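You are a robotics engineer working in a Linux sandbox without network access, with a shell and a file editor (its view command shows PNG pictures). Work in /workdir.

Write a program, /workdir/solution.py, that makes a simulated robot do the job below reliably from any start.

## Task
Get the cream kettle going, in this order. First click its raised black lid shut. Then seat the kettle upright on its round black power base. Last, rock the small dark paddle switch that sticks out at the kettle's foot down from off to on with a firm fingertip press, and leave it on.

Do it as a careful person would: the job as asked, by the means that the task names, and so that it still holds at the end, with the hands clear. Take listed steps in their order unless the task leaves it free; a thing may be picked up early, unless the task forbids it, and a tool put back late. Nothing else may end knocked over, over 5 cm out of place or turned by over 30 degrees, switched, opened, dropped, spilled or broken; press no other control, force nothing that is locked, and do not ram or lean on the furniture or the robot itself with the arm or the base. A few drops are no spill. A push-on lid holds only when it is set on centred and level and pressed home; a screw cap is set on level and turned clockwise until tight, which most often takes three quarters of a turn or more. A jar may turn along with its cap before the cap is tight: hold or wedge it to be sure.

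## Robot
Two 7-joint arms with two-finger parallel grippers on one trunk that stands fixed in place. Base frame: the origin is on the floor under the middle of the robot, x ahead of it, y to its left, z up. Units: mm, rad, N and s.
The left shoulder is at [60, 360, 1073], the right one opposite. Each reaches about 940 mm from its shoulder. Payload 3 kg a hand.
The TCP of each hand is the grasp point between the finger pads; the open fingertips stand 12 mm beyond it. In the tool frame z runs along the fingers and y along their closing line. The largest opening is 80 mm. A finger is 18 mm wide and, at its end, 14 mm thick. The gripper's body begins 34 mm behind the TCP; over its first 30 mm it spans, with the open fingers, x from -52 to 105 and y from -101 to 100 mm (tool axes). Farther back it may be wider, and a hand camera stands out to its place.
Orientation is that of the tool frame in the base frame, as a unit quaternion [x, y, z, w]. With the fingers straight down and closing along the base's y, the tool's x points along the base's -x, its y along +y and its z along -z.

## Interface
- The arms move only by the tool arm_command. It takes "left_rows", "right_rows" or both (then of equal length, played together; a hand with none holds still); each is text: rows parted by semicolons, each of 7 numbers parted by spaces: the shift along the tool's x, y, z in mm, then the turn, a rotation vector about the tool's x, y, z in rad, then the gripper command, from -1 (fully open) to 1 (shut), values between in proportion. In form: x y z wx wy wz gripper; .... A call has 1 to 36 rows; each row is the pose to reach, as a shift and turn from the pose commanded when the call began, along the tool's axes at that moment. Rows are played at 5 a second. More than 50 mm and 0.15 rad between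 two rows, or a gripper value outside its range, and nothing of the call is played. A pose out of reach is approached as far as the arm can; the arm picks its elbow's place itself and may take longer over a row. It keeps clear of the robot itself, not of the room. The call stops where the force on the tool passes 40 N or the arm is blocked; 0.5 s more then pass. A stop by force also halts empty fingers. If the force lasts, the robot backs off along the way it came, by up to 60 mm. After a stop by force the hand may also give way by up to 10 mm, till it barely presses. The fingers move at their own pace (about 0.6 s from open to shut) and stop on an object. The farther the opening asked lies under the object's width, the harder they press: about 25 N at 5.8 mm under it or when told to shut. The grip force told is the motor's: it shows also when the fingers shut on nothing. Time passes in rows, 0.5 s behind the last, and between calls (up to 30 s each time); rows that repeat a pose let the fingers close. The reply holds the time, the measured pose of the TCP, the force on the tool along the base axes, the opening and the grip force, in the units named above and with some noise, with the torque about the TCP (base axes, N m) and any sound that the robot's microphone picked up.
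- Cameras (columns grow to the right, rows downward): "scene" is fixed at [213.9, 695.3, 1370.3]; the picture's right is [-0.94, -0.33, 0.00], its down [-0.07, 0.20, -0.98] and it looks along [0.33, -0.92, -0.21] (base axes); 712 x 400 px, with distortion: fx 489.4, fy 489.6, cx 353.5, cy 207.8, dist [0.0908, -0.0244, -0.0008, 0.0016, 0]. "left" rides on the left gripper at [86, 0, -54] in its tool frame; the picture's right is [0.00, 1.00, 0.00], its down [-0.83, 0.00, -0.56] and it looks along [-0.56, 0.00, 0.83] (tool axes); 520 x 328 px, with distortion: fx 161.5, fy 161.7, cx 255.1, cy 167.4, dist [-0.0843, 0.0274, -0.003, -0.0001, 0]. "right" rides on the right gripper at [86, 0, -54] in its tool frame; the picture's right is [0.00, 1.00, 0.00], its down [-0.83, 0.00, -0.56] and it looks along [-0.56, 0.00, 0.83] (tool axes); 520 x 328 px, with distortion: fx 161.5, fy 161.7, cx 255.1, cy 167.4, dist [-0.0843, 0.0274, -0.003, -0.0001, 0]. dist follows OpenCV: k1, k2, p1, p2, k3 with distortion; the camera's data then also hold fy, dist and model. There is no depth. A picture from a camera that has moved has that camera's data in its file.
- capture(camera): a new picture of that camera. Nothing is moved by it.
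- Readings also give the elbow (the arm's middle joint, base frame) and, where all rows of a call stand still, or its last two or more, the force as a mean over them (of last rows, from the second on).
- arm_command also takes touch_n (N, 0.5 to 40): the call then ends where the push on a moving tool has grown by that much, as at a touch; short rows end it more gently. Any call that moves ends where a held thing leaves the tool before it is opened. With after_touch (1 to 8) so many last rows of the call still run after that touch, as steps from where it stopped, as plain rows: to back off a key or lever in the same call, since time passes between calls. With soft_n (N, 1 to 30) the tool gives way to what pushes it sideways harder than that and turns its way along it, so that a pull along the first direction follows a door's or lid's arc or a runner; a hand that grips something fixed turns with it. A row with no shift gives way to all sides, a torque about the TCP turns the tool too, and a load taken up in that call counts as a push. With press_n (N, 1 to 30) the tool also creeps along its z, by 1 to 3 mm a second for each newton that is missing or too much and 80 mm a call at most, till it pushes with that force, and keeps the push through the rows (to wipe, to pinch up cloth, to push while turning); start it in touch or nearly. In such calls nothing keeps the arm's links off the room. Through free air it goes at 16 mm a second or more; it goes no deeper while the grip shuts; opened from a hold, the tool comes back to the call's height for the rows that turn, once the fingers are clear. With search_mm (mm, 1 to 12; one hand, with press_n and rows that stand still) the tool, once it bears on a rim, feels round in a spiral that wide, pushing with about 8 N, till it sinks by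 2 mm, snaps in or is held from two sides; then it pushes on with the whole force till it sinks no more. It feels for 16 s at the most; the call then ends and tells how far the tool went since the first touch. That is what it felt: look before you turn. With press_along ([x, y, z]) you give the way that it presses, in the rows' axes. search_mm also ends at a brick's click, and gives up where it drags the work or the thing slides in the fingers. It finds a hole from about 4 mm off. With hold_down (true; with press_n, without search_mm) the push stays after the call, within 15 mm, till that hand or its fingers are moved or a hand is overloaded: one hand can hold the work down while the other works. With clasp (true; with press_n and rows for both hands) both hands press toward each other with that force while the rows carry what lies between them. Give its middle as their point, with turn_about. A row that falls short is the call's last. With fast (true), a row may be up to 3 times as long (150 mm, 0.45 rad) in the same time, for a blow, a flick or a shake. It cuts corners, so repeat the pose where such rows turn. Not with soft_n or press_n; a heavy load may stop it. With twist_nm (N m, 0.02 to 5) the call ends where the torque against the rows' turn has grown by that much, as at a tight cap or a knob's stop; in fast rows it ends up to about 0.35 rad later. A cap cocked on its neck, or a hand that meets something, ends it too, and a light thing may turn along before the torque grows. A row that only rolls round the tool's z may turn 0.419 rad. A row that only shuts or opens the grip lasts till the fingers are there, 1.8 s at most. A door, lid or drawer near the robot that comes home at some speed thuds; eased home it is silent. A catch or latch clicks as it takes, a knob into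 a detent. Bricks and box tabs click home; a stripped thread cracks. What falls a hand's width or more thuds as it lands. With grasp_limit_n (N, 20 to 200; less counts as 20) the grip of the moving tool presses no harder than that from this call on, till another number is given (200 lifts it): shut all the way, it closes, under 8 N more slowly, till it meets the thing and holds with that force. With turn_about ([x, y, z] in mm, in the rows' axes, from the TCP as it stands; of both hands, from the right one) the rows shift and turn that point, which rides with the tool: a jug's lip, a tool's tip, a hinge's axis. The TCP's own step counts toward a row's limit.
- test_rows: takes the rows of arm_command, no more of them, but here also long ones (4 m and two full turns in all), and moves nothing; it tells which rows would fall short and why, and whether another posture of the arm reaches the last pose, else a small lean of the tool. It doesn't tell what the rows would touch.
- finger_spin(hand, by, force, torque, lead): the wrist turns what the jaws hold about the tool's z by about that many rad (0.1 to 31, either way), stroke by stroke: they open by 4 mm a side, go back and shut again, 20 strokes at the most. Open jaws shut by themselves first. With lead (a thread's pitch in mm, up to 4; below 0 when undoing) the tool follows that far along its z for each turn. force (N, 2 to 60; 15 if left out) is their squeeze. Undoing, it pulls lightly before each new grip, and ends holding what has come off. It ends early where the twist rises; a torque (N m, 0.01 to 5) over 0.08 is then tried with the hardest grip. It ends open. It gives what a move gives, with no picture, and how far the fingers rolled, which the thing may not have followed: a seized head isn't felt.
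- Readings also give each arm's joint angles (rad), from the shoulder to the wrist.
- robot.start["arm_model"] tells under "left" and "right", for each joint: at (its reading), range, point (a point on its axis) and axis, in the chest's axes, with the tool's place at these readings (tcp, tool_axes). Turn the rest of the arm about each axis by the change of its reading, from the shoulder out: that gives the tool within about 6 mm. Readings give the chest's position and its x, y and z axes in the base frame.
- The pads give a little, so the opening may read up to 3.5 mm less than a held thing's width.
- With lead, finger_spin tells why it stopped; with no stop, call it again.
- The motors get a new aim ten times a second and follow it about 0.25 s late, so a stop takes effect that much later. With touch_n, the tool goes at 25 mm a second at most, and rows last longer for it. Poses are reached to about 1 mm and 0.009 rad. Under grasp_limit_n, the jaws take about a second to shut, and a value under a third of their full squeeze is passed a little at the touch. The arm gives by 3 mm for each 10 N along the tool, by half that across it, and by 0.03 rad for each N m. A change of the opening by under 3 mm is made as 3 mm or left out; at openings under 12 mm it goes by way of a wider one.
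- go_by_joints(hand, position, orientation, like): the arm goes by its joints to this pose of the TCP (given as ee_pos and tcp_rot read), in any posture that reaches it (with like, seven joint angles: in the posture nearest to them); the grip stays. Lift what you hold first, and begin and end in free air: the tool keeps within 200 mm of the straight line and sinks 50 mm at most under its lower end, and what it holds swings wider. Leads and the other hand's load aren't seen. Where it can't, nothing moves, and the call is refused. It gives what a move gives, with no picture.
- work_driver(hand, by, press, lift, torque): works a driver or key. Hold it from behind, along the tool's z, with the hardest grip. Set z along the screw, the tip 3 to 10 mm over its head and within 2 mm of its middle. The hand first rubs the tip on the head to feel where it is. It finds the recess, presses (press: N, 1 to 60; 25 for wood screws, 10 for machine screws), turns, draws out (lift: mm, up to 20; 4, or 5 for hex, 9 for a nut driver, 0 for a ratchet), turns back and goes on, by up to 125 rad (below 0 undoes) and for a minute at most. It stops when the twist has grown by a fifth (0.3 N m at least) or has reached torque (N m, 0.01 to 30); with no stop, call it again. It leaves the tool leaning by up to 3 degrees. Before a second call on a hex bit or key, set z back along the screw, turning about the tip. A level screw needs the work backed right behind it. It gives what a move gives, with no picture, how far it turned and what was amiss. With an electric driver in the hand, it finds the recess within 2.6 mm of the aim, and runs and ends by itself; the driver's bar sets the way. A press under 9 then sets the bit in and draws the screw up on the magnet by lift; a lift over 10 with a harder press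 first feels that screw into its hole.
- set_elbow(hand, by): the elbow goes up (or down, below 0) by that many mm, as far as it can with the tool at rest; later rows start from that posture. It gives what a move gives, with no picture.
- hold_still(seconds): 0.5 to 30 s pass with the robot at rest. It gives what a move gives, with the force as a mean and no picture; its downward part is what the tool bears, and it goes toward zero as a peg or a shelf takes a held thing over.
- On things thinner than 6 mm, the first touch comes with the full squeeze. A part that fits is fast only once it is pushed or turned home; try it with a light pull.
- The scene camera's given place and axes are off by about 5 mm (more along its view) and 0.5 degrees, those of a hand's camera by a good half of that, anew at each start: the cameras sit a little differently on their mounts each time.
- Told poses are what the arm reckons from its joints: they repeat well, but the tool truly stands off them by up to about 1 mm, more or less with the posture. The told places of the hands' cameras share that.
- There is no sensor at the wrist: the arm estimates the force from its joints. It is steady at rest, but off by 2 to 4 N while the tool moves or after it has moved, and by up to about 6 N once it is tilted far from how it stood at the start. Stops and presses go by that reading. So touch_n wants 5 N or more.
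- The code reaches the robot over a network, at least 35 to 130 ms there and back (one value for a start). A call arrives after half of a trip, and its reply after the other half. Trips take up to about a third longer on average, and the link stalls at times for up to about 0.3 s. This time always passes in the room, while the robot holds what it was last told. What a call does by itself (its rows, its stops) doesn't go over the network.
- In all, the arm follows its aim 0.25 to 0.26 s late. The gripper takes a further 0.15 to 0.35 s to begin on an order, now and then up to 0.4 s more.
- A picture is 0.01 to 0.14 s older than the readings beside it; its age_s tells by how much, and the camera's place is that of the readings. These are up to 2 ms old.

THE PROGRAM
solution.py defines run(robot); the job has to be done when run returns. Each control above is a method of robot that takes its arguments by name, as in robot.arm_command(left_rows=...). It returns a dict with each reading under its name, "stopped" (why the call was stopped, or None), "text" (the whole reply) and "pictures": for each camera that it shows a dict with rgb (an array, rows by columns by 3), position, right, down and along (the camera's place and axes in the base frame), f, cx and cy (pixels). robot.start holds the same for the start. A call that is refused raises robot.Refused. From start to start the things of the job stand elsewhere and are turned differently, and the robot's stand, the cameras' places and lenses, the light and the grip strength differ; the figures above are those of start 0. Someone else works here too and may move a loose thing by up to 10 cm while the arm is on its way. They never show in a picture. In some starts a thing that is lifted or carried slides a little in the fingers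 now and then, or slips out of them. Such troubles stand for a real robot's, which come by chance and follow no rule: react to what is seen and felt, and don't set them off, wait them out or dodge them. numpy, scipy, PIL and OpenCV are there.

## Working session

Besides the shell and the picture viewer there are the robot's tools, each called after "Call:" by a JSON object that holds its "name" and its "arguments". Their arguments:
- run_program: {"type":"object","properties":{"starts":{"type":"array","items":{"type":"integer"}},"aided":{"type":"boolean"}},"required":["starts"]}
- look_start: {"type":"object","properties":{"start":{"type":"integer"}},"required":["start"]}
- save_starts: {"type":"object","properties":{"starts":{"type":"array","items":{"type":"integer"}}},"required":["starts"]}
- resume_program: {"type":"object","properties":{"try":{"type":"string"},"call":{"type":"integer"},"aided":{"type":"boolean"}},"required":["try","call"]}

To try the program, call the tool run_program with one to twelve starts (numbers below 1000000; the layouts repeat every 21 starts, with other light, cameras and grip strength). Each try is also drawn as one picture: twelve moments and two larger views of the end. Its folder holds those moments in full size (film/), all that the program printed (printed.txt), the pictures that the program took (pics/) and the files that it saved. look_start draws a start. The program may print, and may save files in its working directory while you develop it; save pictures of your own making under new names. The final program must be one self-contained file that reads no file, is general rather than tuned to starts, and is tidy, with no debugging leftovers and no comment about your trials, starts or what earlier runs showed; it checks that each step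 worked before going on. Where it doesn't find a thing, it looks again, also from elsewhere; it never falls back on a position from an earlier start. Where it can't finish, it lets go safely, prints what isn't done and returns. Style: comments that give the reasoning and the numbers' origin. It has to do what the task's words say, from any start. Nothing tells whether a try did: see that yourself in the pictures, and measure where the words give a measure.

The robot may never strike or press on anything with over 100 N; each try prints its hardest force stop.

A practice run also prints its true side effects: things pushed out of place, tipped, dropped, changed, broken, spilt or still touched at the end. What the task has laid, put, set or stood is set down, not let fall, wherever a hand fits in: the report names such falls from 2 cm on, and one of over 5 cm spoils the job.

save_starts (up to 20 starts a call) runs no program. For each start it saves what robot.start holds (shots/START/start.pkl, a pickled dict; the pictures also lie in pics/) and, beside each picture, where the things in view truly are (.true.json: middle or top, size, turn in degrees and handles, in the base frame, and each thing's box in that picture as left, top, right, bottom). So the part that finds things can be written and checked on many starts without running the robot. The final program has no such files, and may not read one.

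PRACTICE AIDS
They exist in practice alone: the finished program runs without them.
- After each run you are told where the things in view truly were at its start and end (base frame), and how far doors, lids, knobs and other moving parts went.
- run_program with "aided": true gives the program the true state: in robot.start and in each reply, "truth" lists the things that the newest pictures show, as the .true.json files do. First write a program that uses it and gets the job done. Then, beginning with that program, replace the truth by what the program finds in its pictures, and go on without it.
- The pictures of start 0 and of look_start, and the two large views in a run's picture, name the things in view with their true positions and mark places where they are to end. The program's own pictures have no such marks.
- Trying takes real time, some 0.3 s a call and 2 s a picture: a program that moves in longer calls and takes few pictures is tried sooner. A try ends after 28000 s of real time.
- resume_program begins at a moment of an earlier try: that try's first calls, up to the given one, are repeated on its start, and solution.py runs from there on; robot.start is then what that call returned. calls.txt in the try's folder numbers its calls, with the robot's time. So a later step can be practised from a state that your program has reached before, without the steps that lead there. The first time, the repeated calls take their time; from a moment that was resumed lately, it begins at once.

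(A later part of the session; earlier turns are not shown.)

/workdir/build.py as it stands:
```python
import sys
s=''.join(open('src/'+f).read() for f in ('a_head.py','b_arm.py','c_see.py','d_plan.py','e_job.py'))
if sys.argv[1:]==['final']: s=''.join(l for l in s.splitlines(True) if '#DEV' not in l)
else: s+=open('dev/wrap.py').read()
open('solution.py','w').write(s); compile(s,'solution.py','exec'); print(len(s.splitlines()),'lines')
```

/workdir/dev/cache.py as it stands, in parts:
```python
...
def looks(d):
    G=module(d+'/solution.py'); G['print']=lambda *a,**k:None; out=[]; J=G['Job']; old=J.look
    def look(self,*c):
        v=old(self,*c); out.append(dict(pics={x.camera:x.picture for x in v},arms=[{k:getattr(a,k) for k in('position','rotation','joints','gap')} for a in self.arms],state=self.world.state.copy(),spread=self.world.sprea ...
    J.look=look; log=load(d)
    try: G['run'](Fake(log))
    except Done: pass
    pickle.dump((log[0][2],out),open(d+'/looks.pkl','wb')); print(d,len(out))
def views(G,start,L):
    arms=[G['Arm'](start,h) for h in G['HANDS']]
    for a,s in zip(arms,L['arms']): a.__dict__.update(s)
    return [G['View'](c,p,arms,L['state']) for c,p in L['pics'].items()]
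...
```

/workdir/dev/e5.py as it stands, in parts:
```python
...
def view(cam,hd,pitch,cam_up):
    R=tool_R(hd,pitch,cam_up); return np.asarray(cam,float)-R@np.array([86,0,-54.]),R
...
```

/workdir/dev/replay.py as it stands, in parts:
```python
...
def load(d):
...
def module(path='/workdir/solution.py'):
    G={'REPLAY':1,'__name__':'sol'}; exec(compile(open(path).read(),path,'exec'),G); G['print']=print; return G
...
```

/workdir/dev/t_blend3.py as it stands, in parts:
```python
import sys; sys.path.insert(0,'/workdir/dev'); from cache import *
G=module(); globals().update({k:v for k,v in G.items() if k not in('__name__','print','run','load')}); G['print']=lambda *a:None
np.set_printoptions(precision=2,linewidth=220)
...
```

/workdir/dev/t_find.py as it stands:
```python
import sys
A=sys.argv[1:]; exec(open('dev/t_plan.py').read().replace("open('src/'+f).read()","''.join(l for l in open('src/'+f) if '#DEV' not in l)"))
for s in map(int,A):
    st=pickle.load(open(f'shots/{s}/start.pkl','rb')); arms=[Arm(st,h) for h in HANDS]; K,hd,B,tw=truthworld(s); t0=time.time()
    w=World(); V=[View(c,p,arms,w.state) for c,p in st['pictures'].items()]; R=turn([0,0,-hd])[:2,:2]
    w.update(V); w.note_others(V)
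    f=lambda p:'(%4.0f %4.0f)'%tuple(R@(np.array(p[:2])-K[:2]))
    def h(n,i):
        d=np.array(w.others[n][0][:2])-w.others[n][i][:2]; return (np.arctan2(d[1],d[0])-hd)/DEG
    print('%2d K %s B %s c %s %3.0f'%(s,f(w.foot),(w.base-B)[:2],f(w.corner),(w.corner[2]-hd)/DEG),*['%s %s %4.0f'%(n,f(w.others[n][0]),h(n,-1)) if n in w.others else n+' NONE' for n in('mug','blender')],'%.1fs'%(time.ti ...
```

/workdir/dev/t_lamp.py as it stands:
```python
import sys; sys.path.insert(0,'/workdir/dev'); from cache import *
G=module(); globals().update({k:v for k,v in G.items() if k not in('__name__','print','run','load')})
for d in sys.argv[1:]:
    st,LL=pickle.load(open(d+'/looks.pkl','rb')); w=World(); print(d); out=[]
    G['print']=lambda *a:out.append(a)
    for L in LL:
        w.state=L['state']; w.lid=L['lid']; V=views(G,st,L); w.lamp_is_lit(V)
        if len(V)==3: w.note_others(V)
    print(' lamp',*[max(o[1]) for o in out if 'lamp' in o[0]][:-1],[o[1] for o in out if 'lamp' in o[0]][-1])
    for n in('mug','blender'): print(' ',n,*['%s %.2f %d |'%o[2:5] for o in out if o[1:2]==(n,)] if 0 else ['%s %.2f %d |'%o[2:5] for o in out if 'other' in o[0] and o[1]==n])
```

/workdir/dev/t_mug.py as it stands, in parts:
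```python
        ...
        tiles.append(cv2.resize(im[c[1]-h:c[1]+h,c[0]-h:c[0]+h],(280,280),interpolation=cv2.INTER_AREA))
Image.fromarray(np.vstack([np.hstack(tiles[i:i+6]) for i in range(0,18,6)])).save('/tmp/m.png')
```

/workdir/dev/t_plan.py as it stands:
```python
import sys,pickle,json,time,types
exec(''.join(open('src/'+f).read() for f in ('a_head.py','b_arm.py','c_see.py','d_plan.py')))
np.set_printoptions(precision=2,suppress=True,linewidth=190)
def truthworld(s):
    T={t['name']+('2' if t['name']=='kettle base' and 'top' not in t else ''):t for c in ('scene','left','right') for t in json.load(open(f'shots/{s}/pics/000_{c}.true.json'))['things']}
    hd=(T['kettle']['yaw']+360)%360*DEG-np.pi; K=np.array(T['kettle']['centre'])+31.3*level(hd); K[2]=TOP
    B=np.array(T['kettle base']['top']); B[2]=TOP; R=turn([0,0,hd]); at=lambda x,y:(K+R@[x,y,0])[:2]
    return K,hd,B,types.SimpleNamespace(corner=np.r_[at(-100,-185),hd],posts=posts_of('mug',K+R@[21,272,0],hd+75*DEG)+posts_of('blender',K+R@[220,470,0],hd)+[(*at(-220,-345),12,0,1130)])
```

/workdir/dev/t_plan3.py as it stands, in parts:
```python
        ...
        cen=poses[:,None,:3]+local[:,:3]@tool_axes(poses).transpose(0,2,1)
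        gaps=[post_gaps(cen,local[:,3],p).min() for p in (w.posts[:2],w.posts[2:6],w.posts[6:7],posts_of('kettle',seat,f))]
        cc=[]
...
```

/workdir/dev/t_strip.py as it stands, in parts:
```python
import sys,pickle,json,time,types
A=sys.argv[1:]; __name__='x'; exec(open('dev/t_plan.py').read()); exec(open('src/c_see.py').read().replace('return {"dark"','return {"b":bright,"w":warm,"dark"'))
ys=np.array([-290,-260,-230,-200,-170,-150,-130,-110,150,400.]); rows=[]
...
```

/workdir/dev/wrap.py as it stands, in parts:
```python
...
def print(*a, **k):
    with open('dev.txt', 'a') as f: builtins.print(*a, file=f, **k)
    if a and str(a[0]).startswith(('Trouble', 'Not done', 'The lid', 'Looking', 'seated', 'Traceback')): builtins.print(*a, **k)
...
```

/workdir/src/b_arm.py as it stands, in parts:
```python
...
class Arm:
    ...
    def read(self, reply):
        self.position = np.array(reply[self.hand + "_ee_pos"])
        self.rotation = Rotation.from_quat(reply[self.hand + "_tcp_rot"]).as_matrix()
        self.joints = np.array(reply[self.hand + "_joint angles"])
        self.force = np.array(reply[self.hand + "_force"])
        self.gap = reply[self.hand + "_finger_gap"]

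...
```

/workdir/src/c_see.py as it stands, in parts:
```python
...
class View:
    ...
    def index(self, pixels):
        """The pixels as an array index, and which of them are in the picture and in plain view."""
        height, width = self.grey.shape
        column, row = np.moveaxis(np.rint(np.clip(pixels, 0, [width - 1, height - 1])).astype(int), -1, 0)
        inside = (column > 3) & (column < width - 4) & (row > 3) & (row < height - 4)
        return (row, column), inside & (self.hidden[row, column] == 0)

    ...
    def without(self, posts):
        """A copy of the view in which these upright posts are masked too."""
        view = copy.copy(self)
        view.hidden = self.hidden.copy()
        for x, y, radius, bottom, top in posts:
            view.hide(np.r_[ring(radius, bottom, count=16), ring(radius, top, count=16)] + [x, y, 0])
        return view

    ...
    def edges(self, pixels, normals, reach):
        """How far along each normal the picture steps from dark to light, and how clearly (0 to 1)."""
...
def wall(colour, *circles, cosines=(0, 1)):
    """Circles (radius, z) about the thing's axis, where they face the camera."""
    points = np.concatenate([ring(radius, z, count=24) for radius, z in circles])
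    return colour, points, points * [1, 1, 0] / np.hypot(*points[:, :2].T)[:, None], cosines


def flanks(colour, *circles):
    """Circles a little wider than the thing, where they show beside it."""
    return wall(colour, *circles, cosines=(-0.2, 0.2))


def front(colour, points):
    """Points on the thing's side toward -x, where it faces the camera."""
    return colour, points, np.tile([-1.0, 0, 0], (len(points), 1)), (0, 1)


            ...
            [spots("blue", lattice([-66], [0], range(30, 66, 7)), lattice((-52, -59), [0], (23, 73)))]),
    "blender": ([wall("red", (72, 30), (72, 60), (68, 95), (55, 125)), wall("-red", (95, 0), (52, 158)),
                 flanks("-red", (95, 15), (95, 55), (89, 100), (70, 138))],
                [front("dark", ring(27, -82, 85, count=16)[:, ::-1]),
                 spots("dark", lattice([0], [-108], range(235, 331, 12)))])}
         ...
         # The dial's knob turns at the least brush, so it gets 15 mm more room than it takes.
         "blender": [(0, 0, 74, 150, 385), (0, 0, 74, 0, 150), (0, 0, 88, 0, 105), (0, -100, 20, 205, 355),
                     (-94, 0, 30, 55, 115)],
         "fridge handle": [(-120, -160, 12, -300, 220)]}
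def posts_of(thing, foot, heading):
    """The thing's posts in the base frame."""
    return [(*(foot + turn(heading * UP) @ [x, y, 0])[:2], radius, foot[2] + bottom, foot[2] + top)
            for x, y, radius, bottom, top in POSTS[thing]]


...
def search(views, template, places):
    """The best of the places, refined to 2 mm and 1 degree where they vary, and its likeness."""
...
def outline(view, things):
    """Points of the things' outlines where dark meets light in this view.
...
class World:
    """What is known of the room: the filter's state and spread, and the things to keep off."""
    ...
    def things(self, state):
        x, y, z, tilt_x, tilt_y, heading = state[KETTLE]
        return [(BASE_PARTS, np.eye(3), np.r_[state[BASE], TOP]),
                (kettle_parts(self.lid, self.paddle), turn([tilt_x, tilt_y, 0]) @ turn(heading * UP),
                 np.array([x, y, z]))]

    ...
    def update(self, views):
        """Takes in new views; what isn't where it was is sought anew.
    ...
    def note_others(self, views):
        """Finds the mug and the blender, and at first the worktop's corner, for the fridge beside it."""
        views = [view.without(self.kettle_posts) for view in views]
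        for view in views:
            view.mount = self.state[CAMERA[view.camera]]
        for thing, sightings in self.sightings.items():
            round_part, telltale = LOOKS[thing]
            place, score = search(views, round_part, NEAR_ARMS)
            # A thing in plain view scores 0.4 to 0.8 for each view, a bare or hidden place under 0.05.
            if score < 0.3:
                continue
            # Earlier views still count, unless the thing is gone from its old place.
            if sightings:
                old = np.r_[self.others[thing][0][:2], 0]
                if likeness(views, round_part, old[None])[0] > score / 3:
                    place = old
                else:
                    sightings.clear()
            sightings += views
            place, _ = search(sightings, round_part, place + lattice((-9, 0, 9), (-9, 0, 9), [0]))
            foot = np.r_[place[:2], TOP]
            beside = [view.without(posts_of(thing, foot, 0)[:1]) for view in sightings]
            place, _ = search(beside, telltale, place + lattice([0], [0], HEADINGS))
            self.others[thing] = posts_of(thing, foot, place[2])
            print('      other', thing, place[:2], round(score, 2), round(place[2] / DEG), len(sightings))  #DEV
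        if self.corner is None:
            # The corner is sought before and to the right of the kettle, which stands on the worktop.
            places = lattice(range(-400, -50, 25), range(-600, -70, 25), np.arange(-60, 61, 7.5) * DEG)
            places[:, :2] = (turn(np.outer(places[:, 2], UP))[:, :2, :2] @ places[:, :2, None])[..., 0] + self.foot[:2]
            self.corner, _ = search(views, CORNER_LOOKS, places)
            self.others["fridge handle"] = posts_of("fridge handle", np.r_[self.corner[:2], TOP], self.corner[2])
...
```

```bash
cd /workdir && python3 - <<'E'
p='src/c_see.py'; s=open(p).read()
a=s.index('    "blender": ([wall'); b=s.index('                [front("dark"')
s=s[:a]+'''    "blender": ([wall("red", (70, 18), (62, 70), (64, 105), (62, 128)), wall("dark", (46, 156), (46, 168)),
                 wall("-red", (80, 0)), flanks("-red", (80, 15), (81, 55), (83, 90), (77, 120), (68, 138))],
'''+s[b:]
s=s.replace('''            beside = [view.without(posts_of(thing, foot, 0)[:1]) for view in sightings]
            place, _ = search(beside, telltale,''','''            # The mug's blue body must not be taken for its blue handle.
            body = posts_of(thing, foot, 0)[:1] if thing == "mug" else []
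            place, _ = search([view.without(body) for view in sightings], telltale,''')
s=s.replace('''"blender": [(0, 0, 74, 150, 385), (0, 0, 74, 0, 150), (0, 0, 88, 0, 105), (0, -100, 20, 205, 355),
                     (-94, 0, 30, 55, 115)]''','''"blender": [(0, 0, 86, 0, 110), (0, 0, 74, 0, 385), (0, -100, 20, 205, 355), (-94, 0, 30, 55, 115)]''')
open(p,'w').write(s)
E
sed -i 's/w.posts\[2:6\],w.posts\[6:7\]/w.posts[2:5],w.posts[5:6]/' dev/t_plan3.py
python3 build.py; export OMP_NUM_THREADS=1; python3 dev/t_lamp.py runs/012_* | grep -v "lamp\|mug" > /tmp/c.txt & python3 dev/t_find.py $(seq 0 39) > /tmp/a.txt; wait; cat /tmp/c.txt;  cat /tmp/a.txt | sed 's/.*blender//; s/[0-9.]*s$//; s/  */ /g' | tr '\n' ';'
```

```text
1227 lines
runs/012_start10
  blender [850. 346.] 1.00 -2 | [850. 346.] 0.66 -2 | [850. 346.] 0.63 -2 | [850. 346.] 0.59 -2 | [850. 348.] 0.60 1 |
runs/012_start13
  blender [902. 444.] 0.58 0 | [902. 446.] 0.66 1 | [900. 444.] 0.70 1 | [900. 446.] 0.74 1 |
runs/012_start5
  blender [850. 400.] 0.98 -4 | [850. 400.] 0.72 -4 | [850. 400.] 0.76 -4 | [852. 400.] 0.65 -4 |
runs/012_start6
  blender [350. 842.] 0.42 46 | [354. 849.] 0.63 47 | [354. 851.] 0.65 47 |
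runs/012_start8
  blender [852. 392.] 1.10 0 | [852. 396.] 0.88 1 | [852. 396.] 0.32 1 | [852. 396.] 0.84 1 |
runs/012_start9
  blender [854. 408.] 0.47 -4 | [852. 404.] 0.59 0 | [852. 402.] 0.59 0 |
 ( 222 466) -2 ; ( 224 474) 4 ; ( 226 466) -6 ; ( 220 472) -3 ; ( 218 470) 1 ; ( 220 470) -4 ; ( 213 468) 1 ; ( 224 472) 0 ; ( 222 460) -3 ; ( 224 480) -3 ; ( 220 466) 0 ; ( 220 470) -1 ; ( 222 466) -6 ; ( 222 464) -3 ; ( 218 464) 1 ; ( 222 464) -4 ; ( 222 470) -1 ; ( 220 472) 3 ; ( 224 472) 3 ; ( 222 474) -2 ; ( 220 468) -5 ; ( 220 472) 2 ; ( 228 476) 1 ; ( 228 468) 0 ; ( 220 470) -2 ; ( 220 464) 0 ; ( 220 464) 0 ; ( 222 471) 3 ; ( 220 466) -6 ; ( 224 476) 2 ; ( 212 472) 0 ; ( 222 474) -1 ; ( 224 472) -3 ; ( 218 472) -2 ; ( 228 462) -2 ; ( 218 470) -4 ; ( 226 470) -2 ; ( 218 470) 1 ; ( 220 462) 1 ; ( 220 470) 1 ;
```

```bash
cd /workdir && sed -i 's/            if score < 0.3:/            if score < 0.2:/; s/scores 0.4 to 0.8 for each view/scores 0.3 to 0.7 for each view/' src/c_see.py && python3 build.py && cat > dev/t_edge.py <<'E'
import sys; sys.path.insert(0,'/workdir/dev'); from cache import *
G=module(); globals().update({k:v for k,v in G.items() if k not in('__name__','print','run','load')}); G['print']=lambda *a:None
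tiles=[]
for a in sys.argv[1:]:
    d,i,cam=a.split(':'); st,LL=pickle.load(open(f'runs/{d}/looks.pkl','rb')); L=LL[int(i)]; w=World(); w.state=L['state']; w.lid=L['lid']; w.paddle=L['paddle']; w.others=L['others']
    v=[v for v in views(G,st,L) if v.camera==cam][0].without(w.posts)
    names,pts,px,n=outline(v,w.things(w.state)); off,clear=v.edges(px,n,2); off=off-v.mount[6]; S=950/v.grey.shape[1]
    im=cv2.resize(v.picture['rgb'],None,fx=S,fy=S,interpolation=cv2.INTER_CUBIC)
    for p,o,c in zip(px,off,clear): cv2.circle(im,tuple(((p+.5)*S-.5).round().astype(int)),2,(0,255,0) if abs(o)<.8 and c>.3 else (255,255,0) if c<=.3 else (255,0,0),-1)
    print(a,L['by'],{k:(int(((abs(off)<.8)&(clear>.3))[names==k].sum()),int((names==k).sum())) for k in map(str,set(names))})
    tiles.append(im[:530])
Image.fromarray(np.vstack([np.hstack(tiles[i:i+2]) for i in range(0,len(tiles),2)])).save('/tmp/m.png')
E
OMP_NUM_THREADS=1 python3 dev/t_edge.py 012_start13:6:left 012_start13:9:left 012_start8:6:left 012_start8:10:left
```

```text
1227 lines
012_start13:6:left close_in {'foot': (5, 12), 'body': (13, 21), 'handle': (70, 98), 'lid': (32, 72), 'base': (16, 16), 'paddle': (2, 6)}
012_start13:9:left carry {'body': (2, 2), 'handle': (40, 43), 'lid': (20, 66), 'base': (4, 4), 'paddle': (29, 33)}
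012_start8:6:left close_in {'foot': (7, 9), 'body': (11, 11), 'handle': (65, 96), 'lid': (33, 72), 'paddle': (5, 9)}
012_start8:10:left carry {'body': (4, 4), 'handle': (33, 41), 'lid': (44, 66), 'base': (8, 8), 'paddle': (28, 28)}
```

View /tmp/m.png

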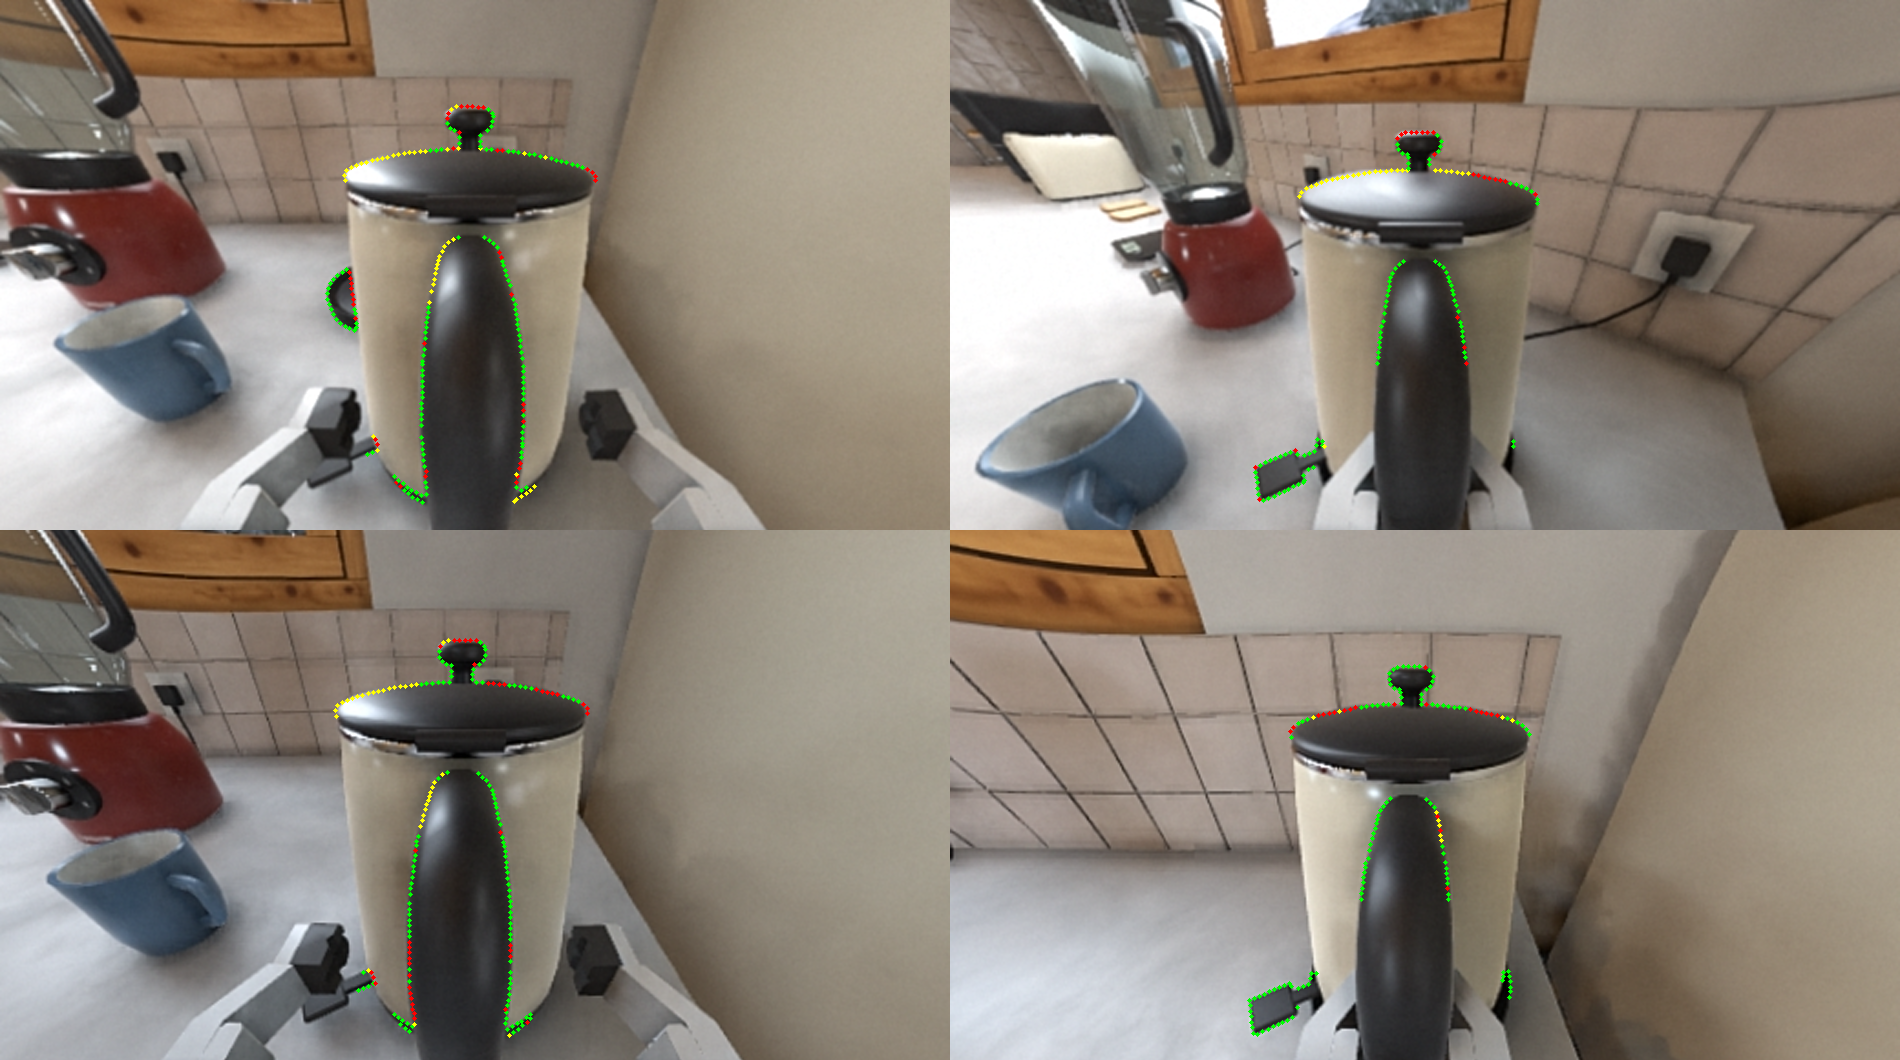

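```bash
cd /workdir; ls; wc -l src/*; cat build.py; cat src/a_head.py src/b_arm.py
```

```text
build.py
dev
m.png
m_hand.png
m_scene0.png
m_scene1.png
m_scene2.png
m_zoom.png
pics
runs
shots
solution.py
src
start0
summ.py
   77 src/a_head.py
   84 src/b_arm.py
  502 src/c_see.py
  239 src/d_plan.py
  297 src/e_job.py
 1199 total
import sys
s=''.join(open('src/'+f).read() for f in ('a_head.py','b_arm.py','c_see.py','d_plan.py','e_job.py'))
if sys.argv[1:]==['final']: s=''.join(l for l in s.splitlines(True) if '#DEV' not in l)
else: s+=open('dev/wrap.py').read()
open('solution.py','w').write(s); compile(s,'solution.py','exec'); print(len(s.splitlines()),'lines')
"""Shut the kettle's lid, seat the kettle on its power base and switch it on.

Seeing: colour templates find the things roughly.  A Kalman filter then fits
their outlines to the edges in the pictures, and with them the errors of the
cameras' mounts, because the base leaves the kettle's foot only 2 mm of play.

Moving: each step has several possible ways (hand, heading, lean).  They are
played on a model of the arm, and the one with the most room is taken.

Units are mm, rad and N.  A hand's pose is [x, y, z, heading, pitch, roll]: the
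fingers point along the heading, by pitch under the horizon, and at roll 0 the
camera is below them.  The kettle's axes are x to the spout, y to the left and
z up, from the middle of its foot.
"""
import copy
import itertools

import cv2
import numpy as np
from scipy.ndimage import map_coordinates
from scipy.spatial.transform import Rotation

DEG = np.pi / 180
UP = np.array([0.0, 0.0, 1.0])
HANDS = ("left", "right")

# Sizes, measured by fitting outlines to pictures of the things from all sides.
TOP = 920.0                     # the worktop's height
SEAT = 16.0                     # the floor of the base's dish, over the worktop
BASE_RADIUS, BASE_HEIGHT = 89.5, 21.5
HINGE = np.array([-62.0, 0.0, 199.0])
LID_OPEN = 82 * DEG
KNOB_X, KNOB_TOP = 11.4, 226.0
PADDLE_BEARING = 120 * DEG      # from the spout, anticlockwise
PADDLE_PIVOT = np.array([72.6, 0.0, 22.0])
PADDLE_ON = 14 * DEG
LAMP = 107.5                    # on the paddle, from the kettle's axis
# The handle is a tube; these are points (x, z) of its middle line.
HANDLE = np.array([(-61, 176.5), (-95, 179.4), (-110, 175), (-119.4, 163), (-122, 149),
                   (-124.4, 109), (-126.7, 69), (-121, 54), (-109.5, 44), (-95, 40), (-74, 34)])
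HANDLE_RADIUS = 11.5


class Trouble(Exception):
    """A step did not go as planned; the text says how."""


def level(heading):
    """The level unit vector with this heading."""
    return np.array([np.cos(heading), np.sin(heading), 0.0])


def turn(rotvec):
    return Rotation.from_rotvec(rotvec).as_matrix()


def tool_axes(pose):
    """The rotation matrix of a hand's pose, or of each of many."""
    angles = np.asarray(pose)[..., 3:] + [0, np.pi / 2, 0]
    return Rotation.from_euler("ZYZ", angles).as_matrix()


def ring(radius, z, x=0.0, count=48):
    angle = np.arange(count) * 2 * np.pi / count
    return np.c_[x + radius * np.cos(angle), radius * np.sin(angle), np.full(count, float(z))]


def lattice(*axes):
    """All combinations of the values, one a row."""
    return np.array(list(itertools.product(*axes)), float)


def ramp(value, zero, one):
    """A soft threshold: 0 at zero, 1 at one, straight between."""
    return np.clip((value - zero) / (one - zero), 0, 1)


# ---------------------------------------------------------------- the arms

# Balls (x, y, z, radius) in the tool's axes that cover the gripper's body (202 mm wide, from
# 34 mm behind the TCP), the block on its back, the camera on its rod, and the wrist's last link.
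HAND_BALLS = np.array(
    [(0, y, -54, 21) for y in range(-75, 76, 30)] + [(0, y, -47, 15) for y in (-89, 89)]
    + [(0, y, -82, 29) for y in range(-74, 75, 37)]
    + [(-35, 0, -54, 21), (86, 0, -54, 24), (55, 0, -75, 14)]
    + [(0, 0, z, 52) for z in (-130, -175, -220)], float)
FINGER_BALLS = np.array([(0, y, z, r) for y in (-8, 8) for z, r in ((0, 11), (-20, 15))], float)


class Arm:
    """One arm: its kinematics, for many postures at once, and what it was last told."""

    def __init__(self, start, hand):
        model = start["arm_model"][hand]
        origin, axes = np.array(start["chest position"]), np.array(start["chest axes"])
        self.hand = hand
        self.zero = np.array(model["at"])
        self.low, self.high = np.array(model["range"]).T
        self.points = np.array(model["point"]) @ axes + origin
        self.axes = np.array(model["axis"]) @ axes
        self.tcp = np.array(model["tcp"]) @ axes + origin
        self.tool = (np.array(model["tool_axes"]) @ axes).T
        # The last joint has room for a half turn only one way, and the arms are mirrored.
        self.side = 1 if hand == "left" else -1
        self.camera_up = self.side * np.pi
        self.grip = -1.0
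        self.read(start)
        heading = np.arctan2(-self.rotation[0, 1], self.rotation[1, 1])
        pitch = np.arctan2(-self.rotation[2, 2], self.rotation[:, 2] @ level(heading))
        self.pose = np.r_[self.position, heading, pitch, 0.0]
        self.told = self.position, self.rotation
        self.way_out = []       # the poses that lead from close quarters back into the open

    def read(self, reply):
        self.position = np.array(reply[self.hand + "_ee_pos"])
        self.rotation = Rotation.from_quat(reply[self.hand + "_tcp_rot"]).as_matrix()
        self.joints = np.array(reply[self.hand + "_joint angles"])
        self.force = np.array(reply[self.hand + "_force"])
        self.gap = reply[self.hand + "_finger_gap"]

    def forward(self, joints):
        """The tool's place and axes, and each joint's place and axis."""
        rotation, shift = np.tile(np.eye(3), (len(joints), 1, 1)), np.zeros((len(joints), 3))
        points, axes = [], []
        for angle, point, axis in zip((joints - self.zero).T, self.points, self.axes):
            points.append(rotation @ point + shift)
            axes.append(rotation @ axis)
            rotation = rotation @ turn(np.outer(angle, axis))
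            shift = points[-1] - rotation @ point
        return (rotation @ self.tcp + shift, rotation @ self.tool,
                np.stack(points, 1), np.stack(axes, 1))

    def follow(self, joints, poses):
        """One least-motion step toward the poses, which is how the arm picks its elbow.

        Also gives how far off they were; 1 rad counts as 300 mm, the hand's length.
        """
        tcp, tool, points, axes = self.forward(joints)
        twist = Rotation.from_matrix(tool_axes(poses) @ tool.transpose(0, 2, 1)).as_rotvec()
        error = np.c_[(poses[:, :3] - tcp) / 300, twist]
        slopes = np.concatenate([np.cross(axes, tcp[:, None] - points) / 300, axes], 2)
        normal = slopes.transpose(0, 2, 1) @ slopes + 1e-3 * np.eye(6)
        step = (slopes @ np.linalg.solve(normal, error[..., None]))[..., 0]
        return np.clip(joints + step, self.low, self.high), 300 * np.linalg.norm(error, axis=1)

    def balls(self, joints):
        """Centres and radii of balls that cover the arm, all but its fingers."""
        tcp, tool, points, axes = self.forward(joints)
        shoulder, upper, elbow, wrist = (points[:, j] for j in (1, 2, 3, 5))
        # The forearm runs along its own joint's axis, bows out and meets the wrist from one side.
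        back, bow = self.side * axes[:, 4], -self.side * axes[:, 5]
        links = [(shoulder, 75), ((shoulder + upper) / 2, 70), (upper, 65),
                 (elbow + 55 * axes[:, 3], 65), (elbow - 55 * axes[:, 3], 65),
                 (wrist + 320 * back, 65), (wrist + 230 * back, 62),
                 (wrist + 160 * back + 45 * bow, 52), (wrist + 80 * back + 85 * bow, 40),
                 (wrist + 72 * bow, 58), (wrist, 56)]
        hand = tcp[:, None] + HAND_BALLS[:, :3] @ tool.transpose(0, 2, 1)
        centres = np.concatenate([np.stack([centre for centre, _ in links], 1), hand], 1)
        return centres, np.r_[[radius for _, radius in links], HAND_BALLS[:, 3]]
```

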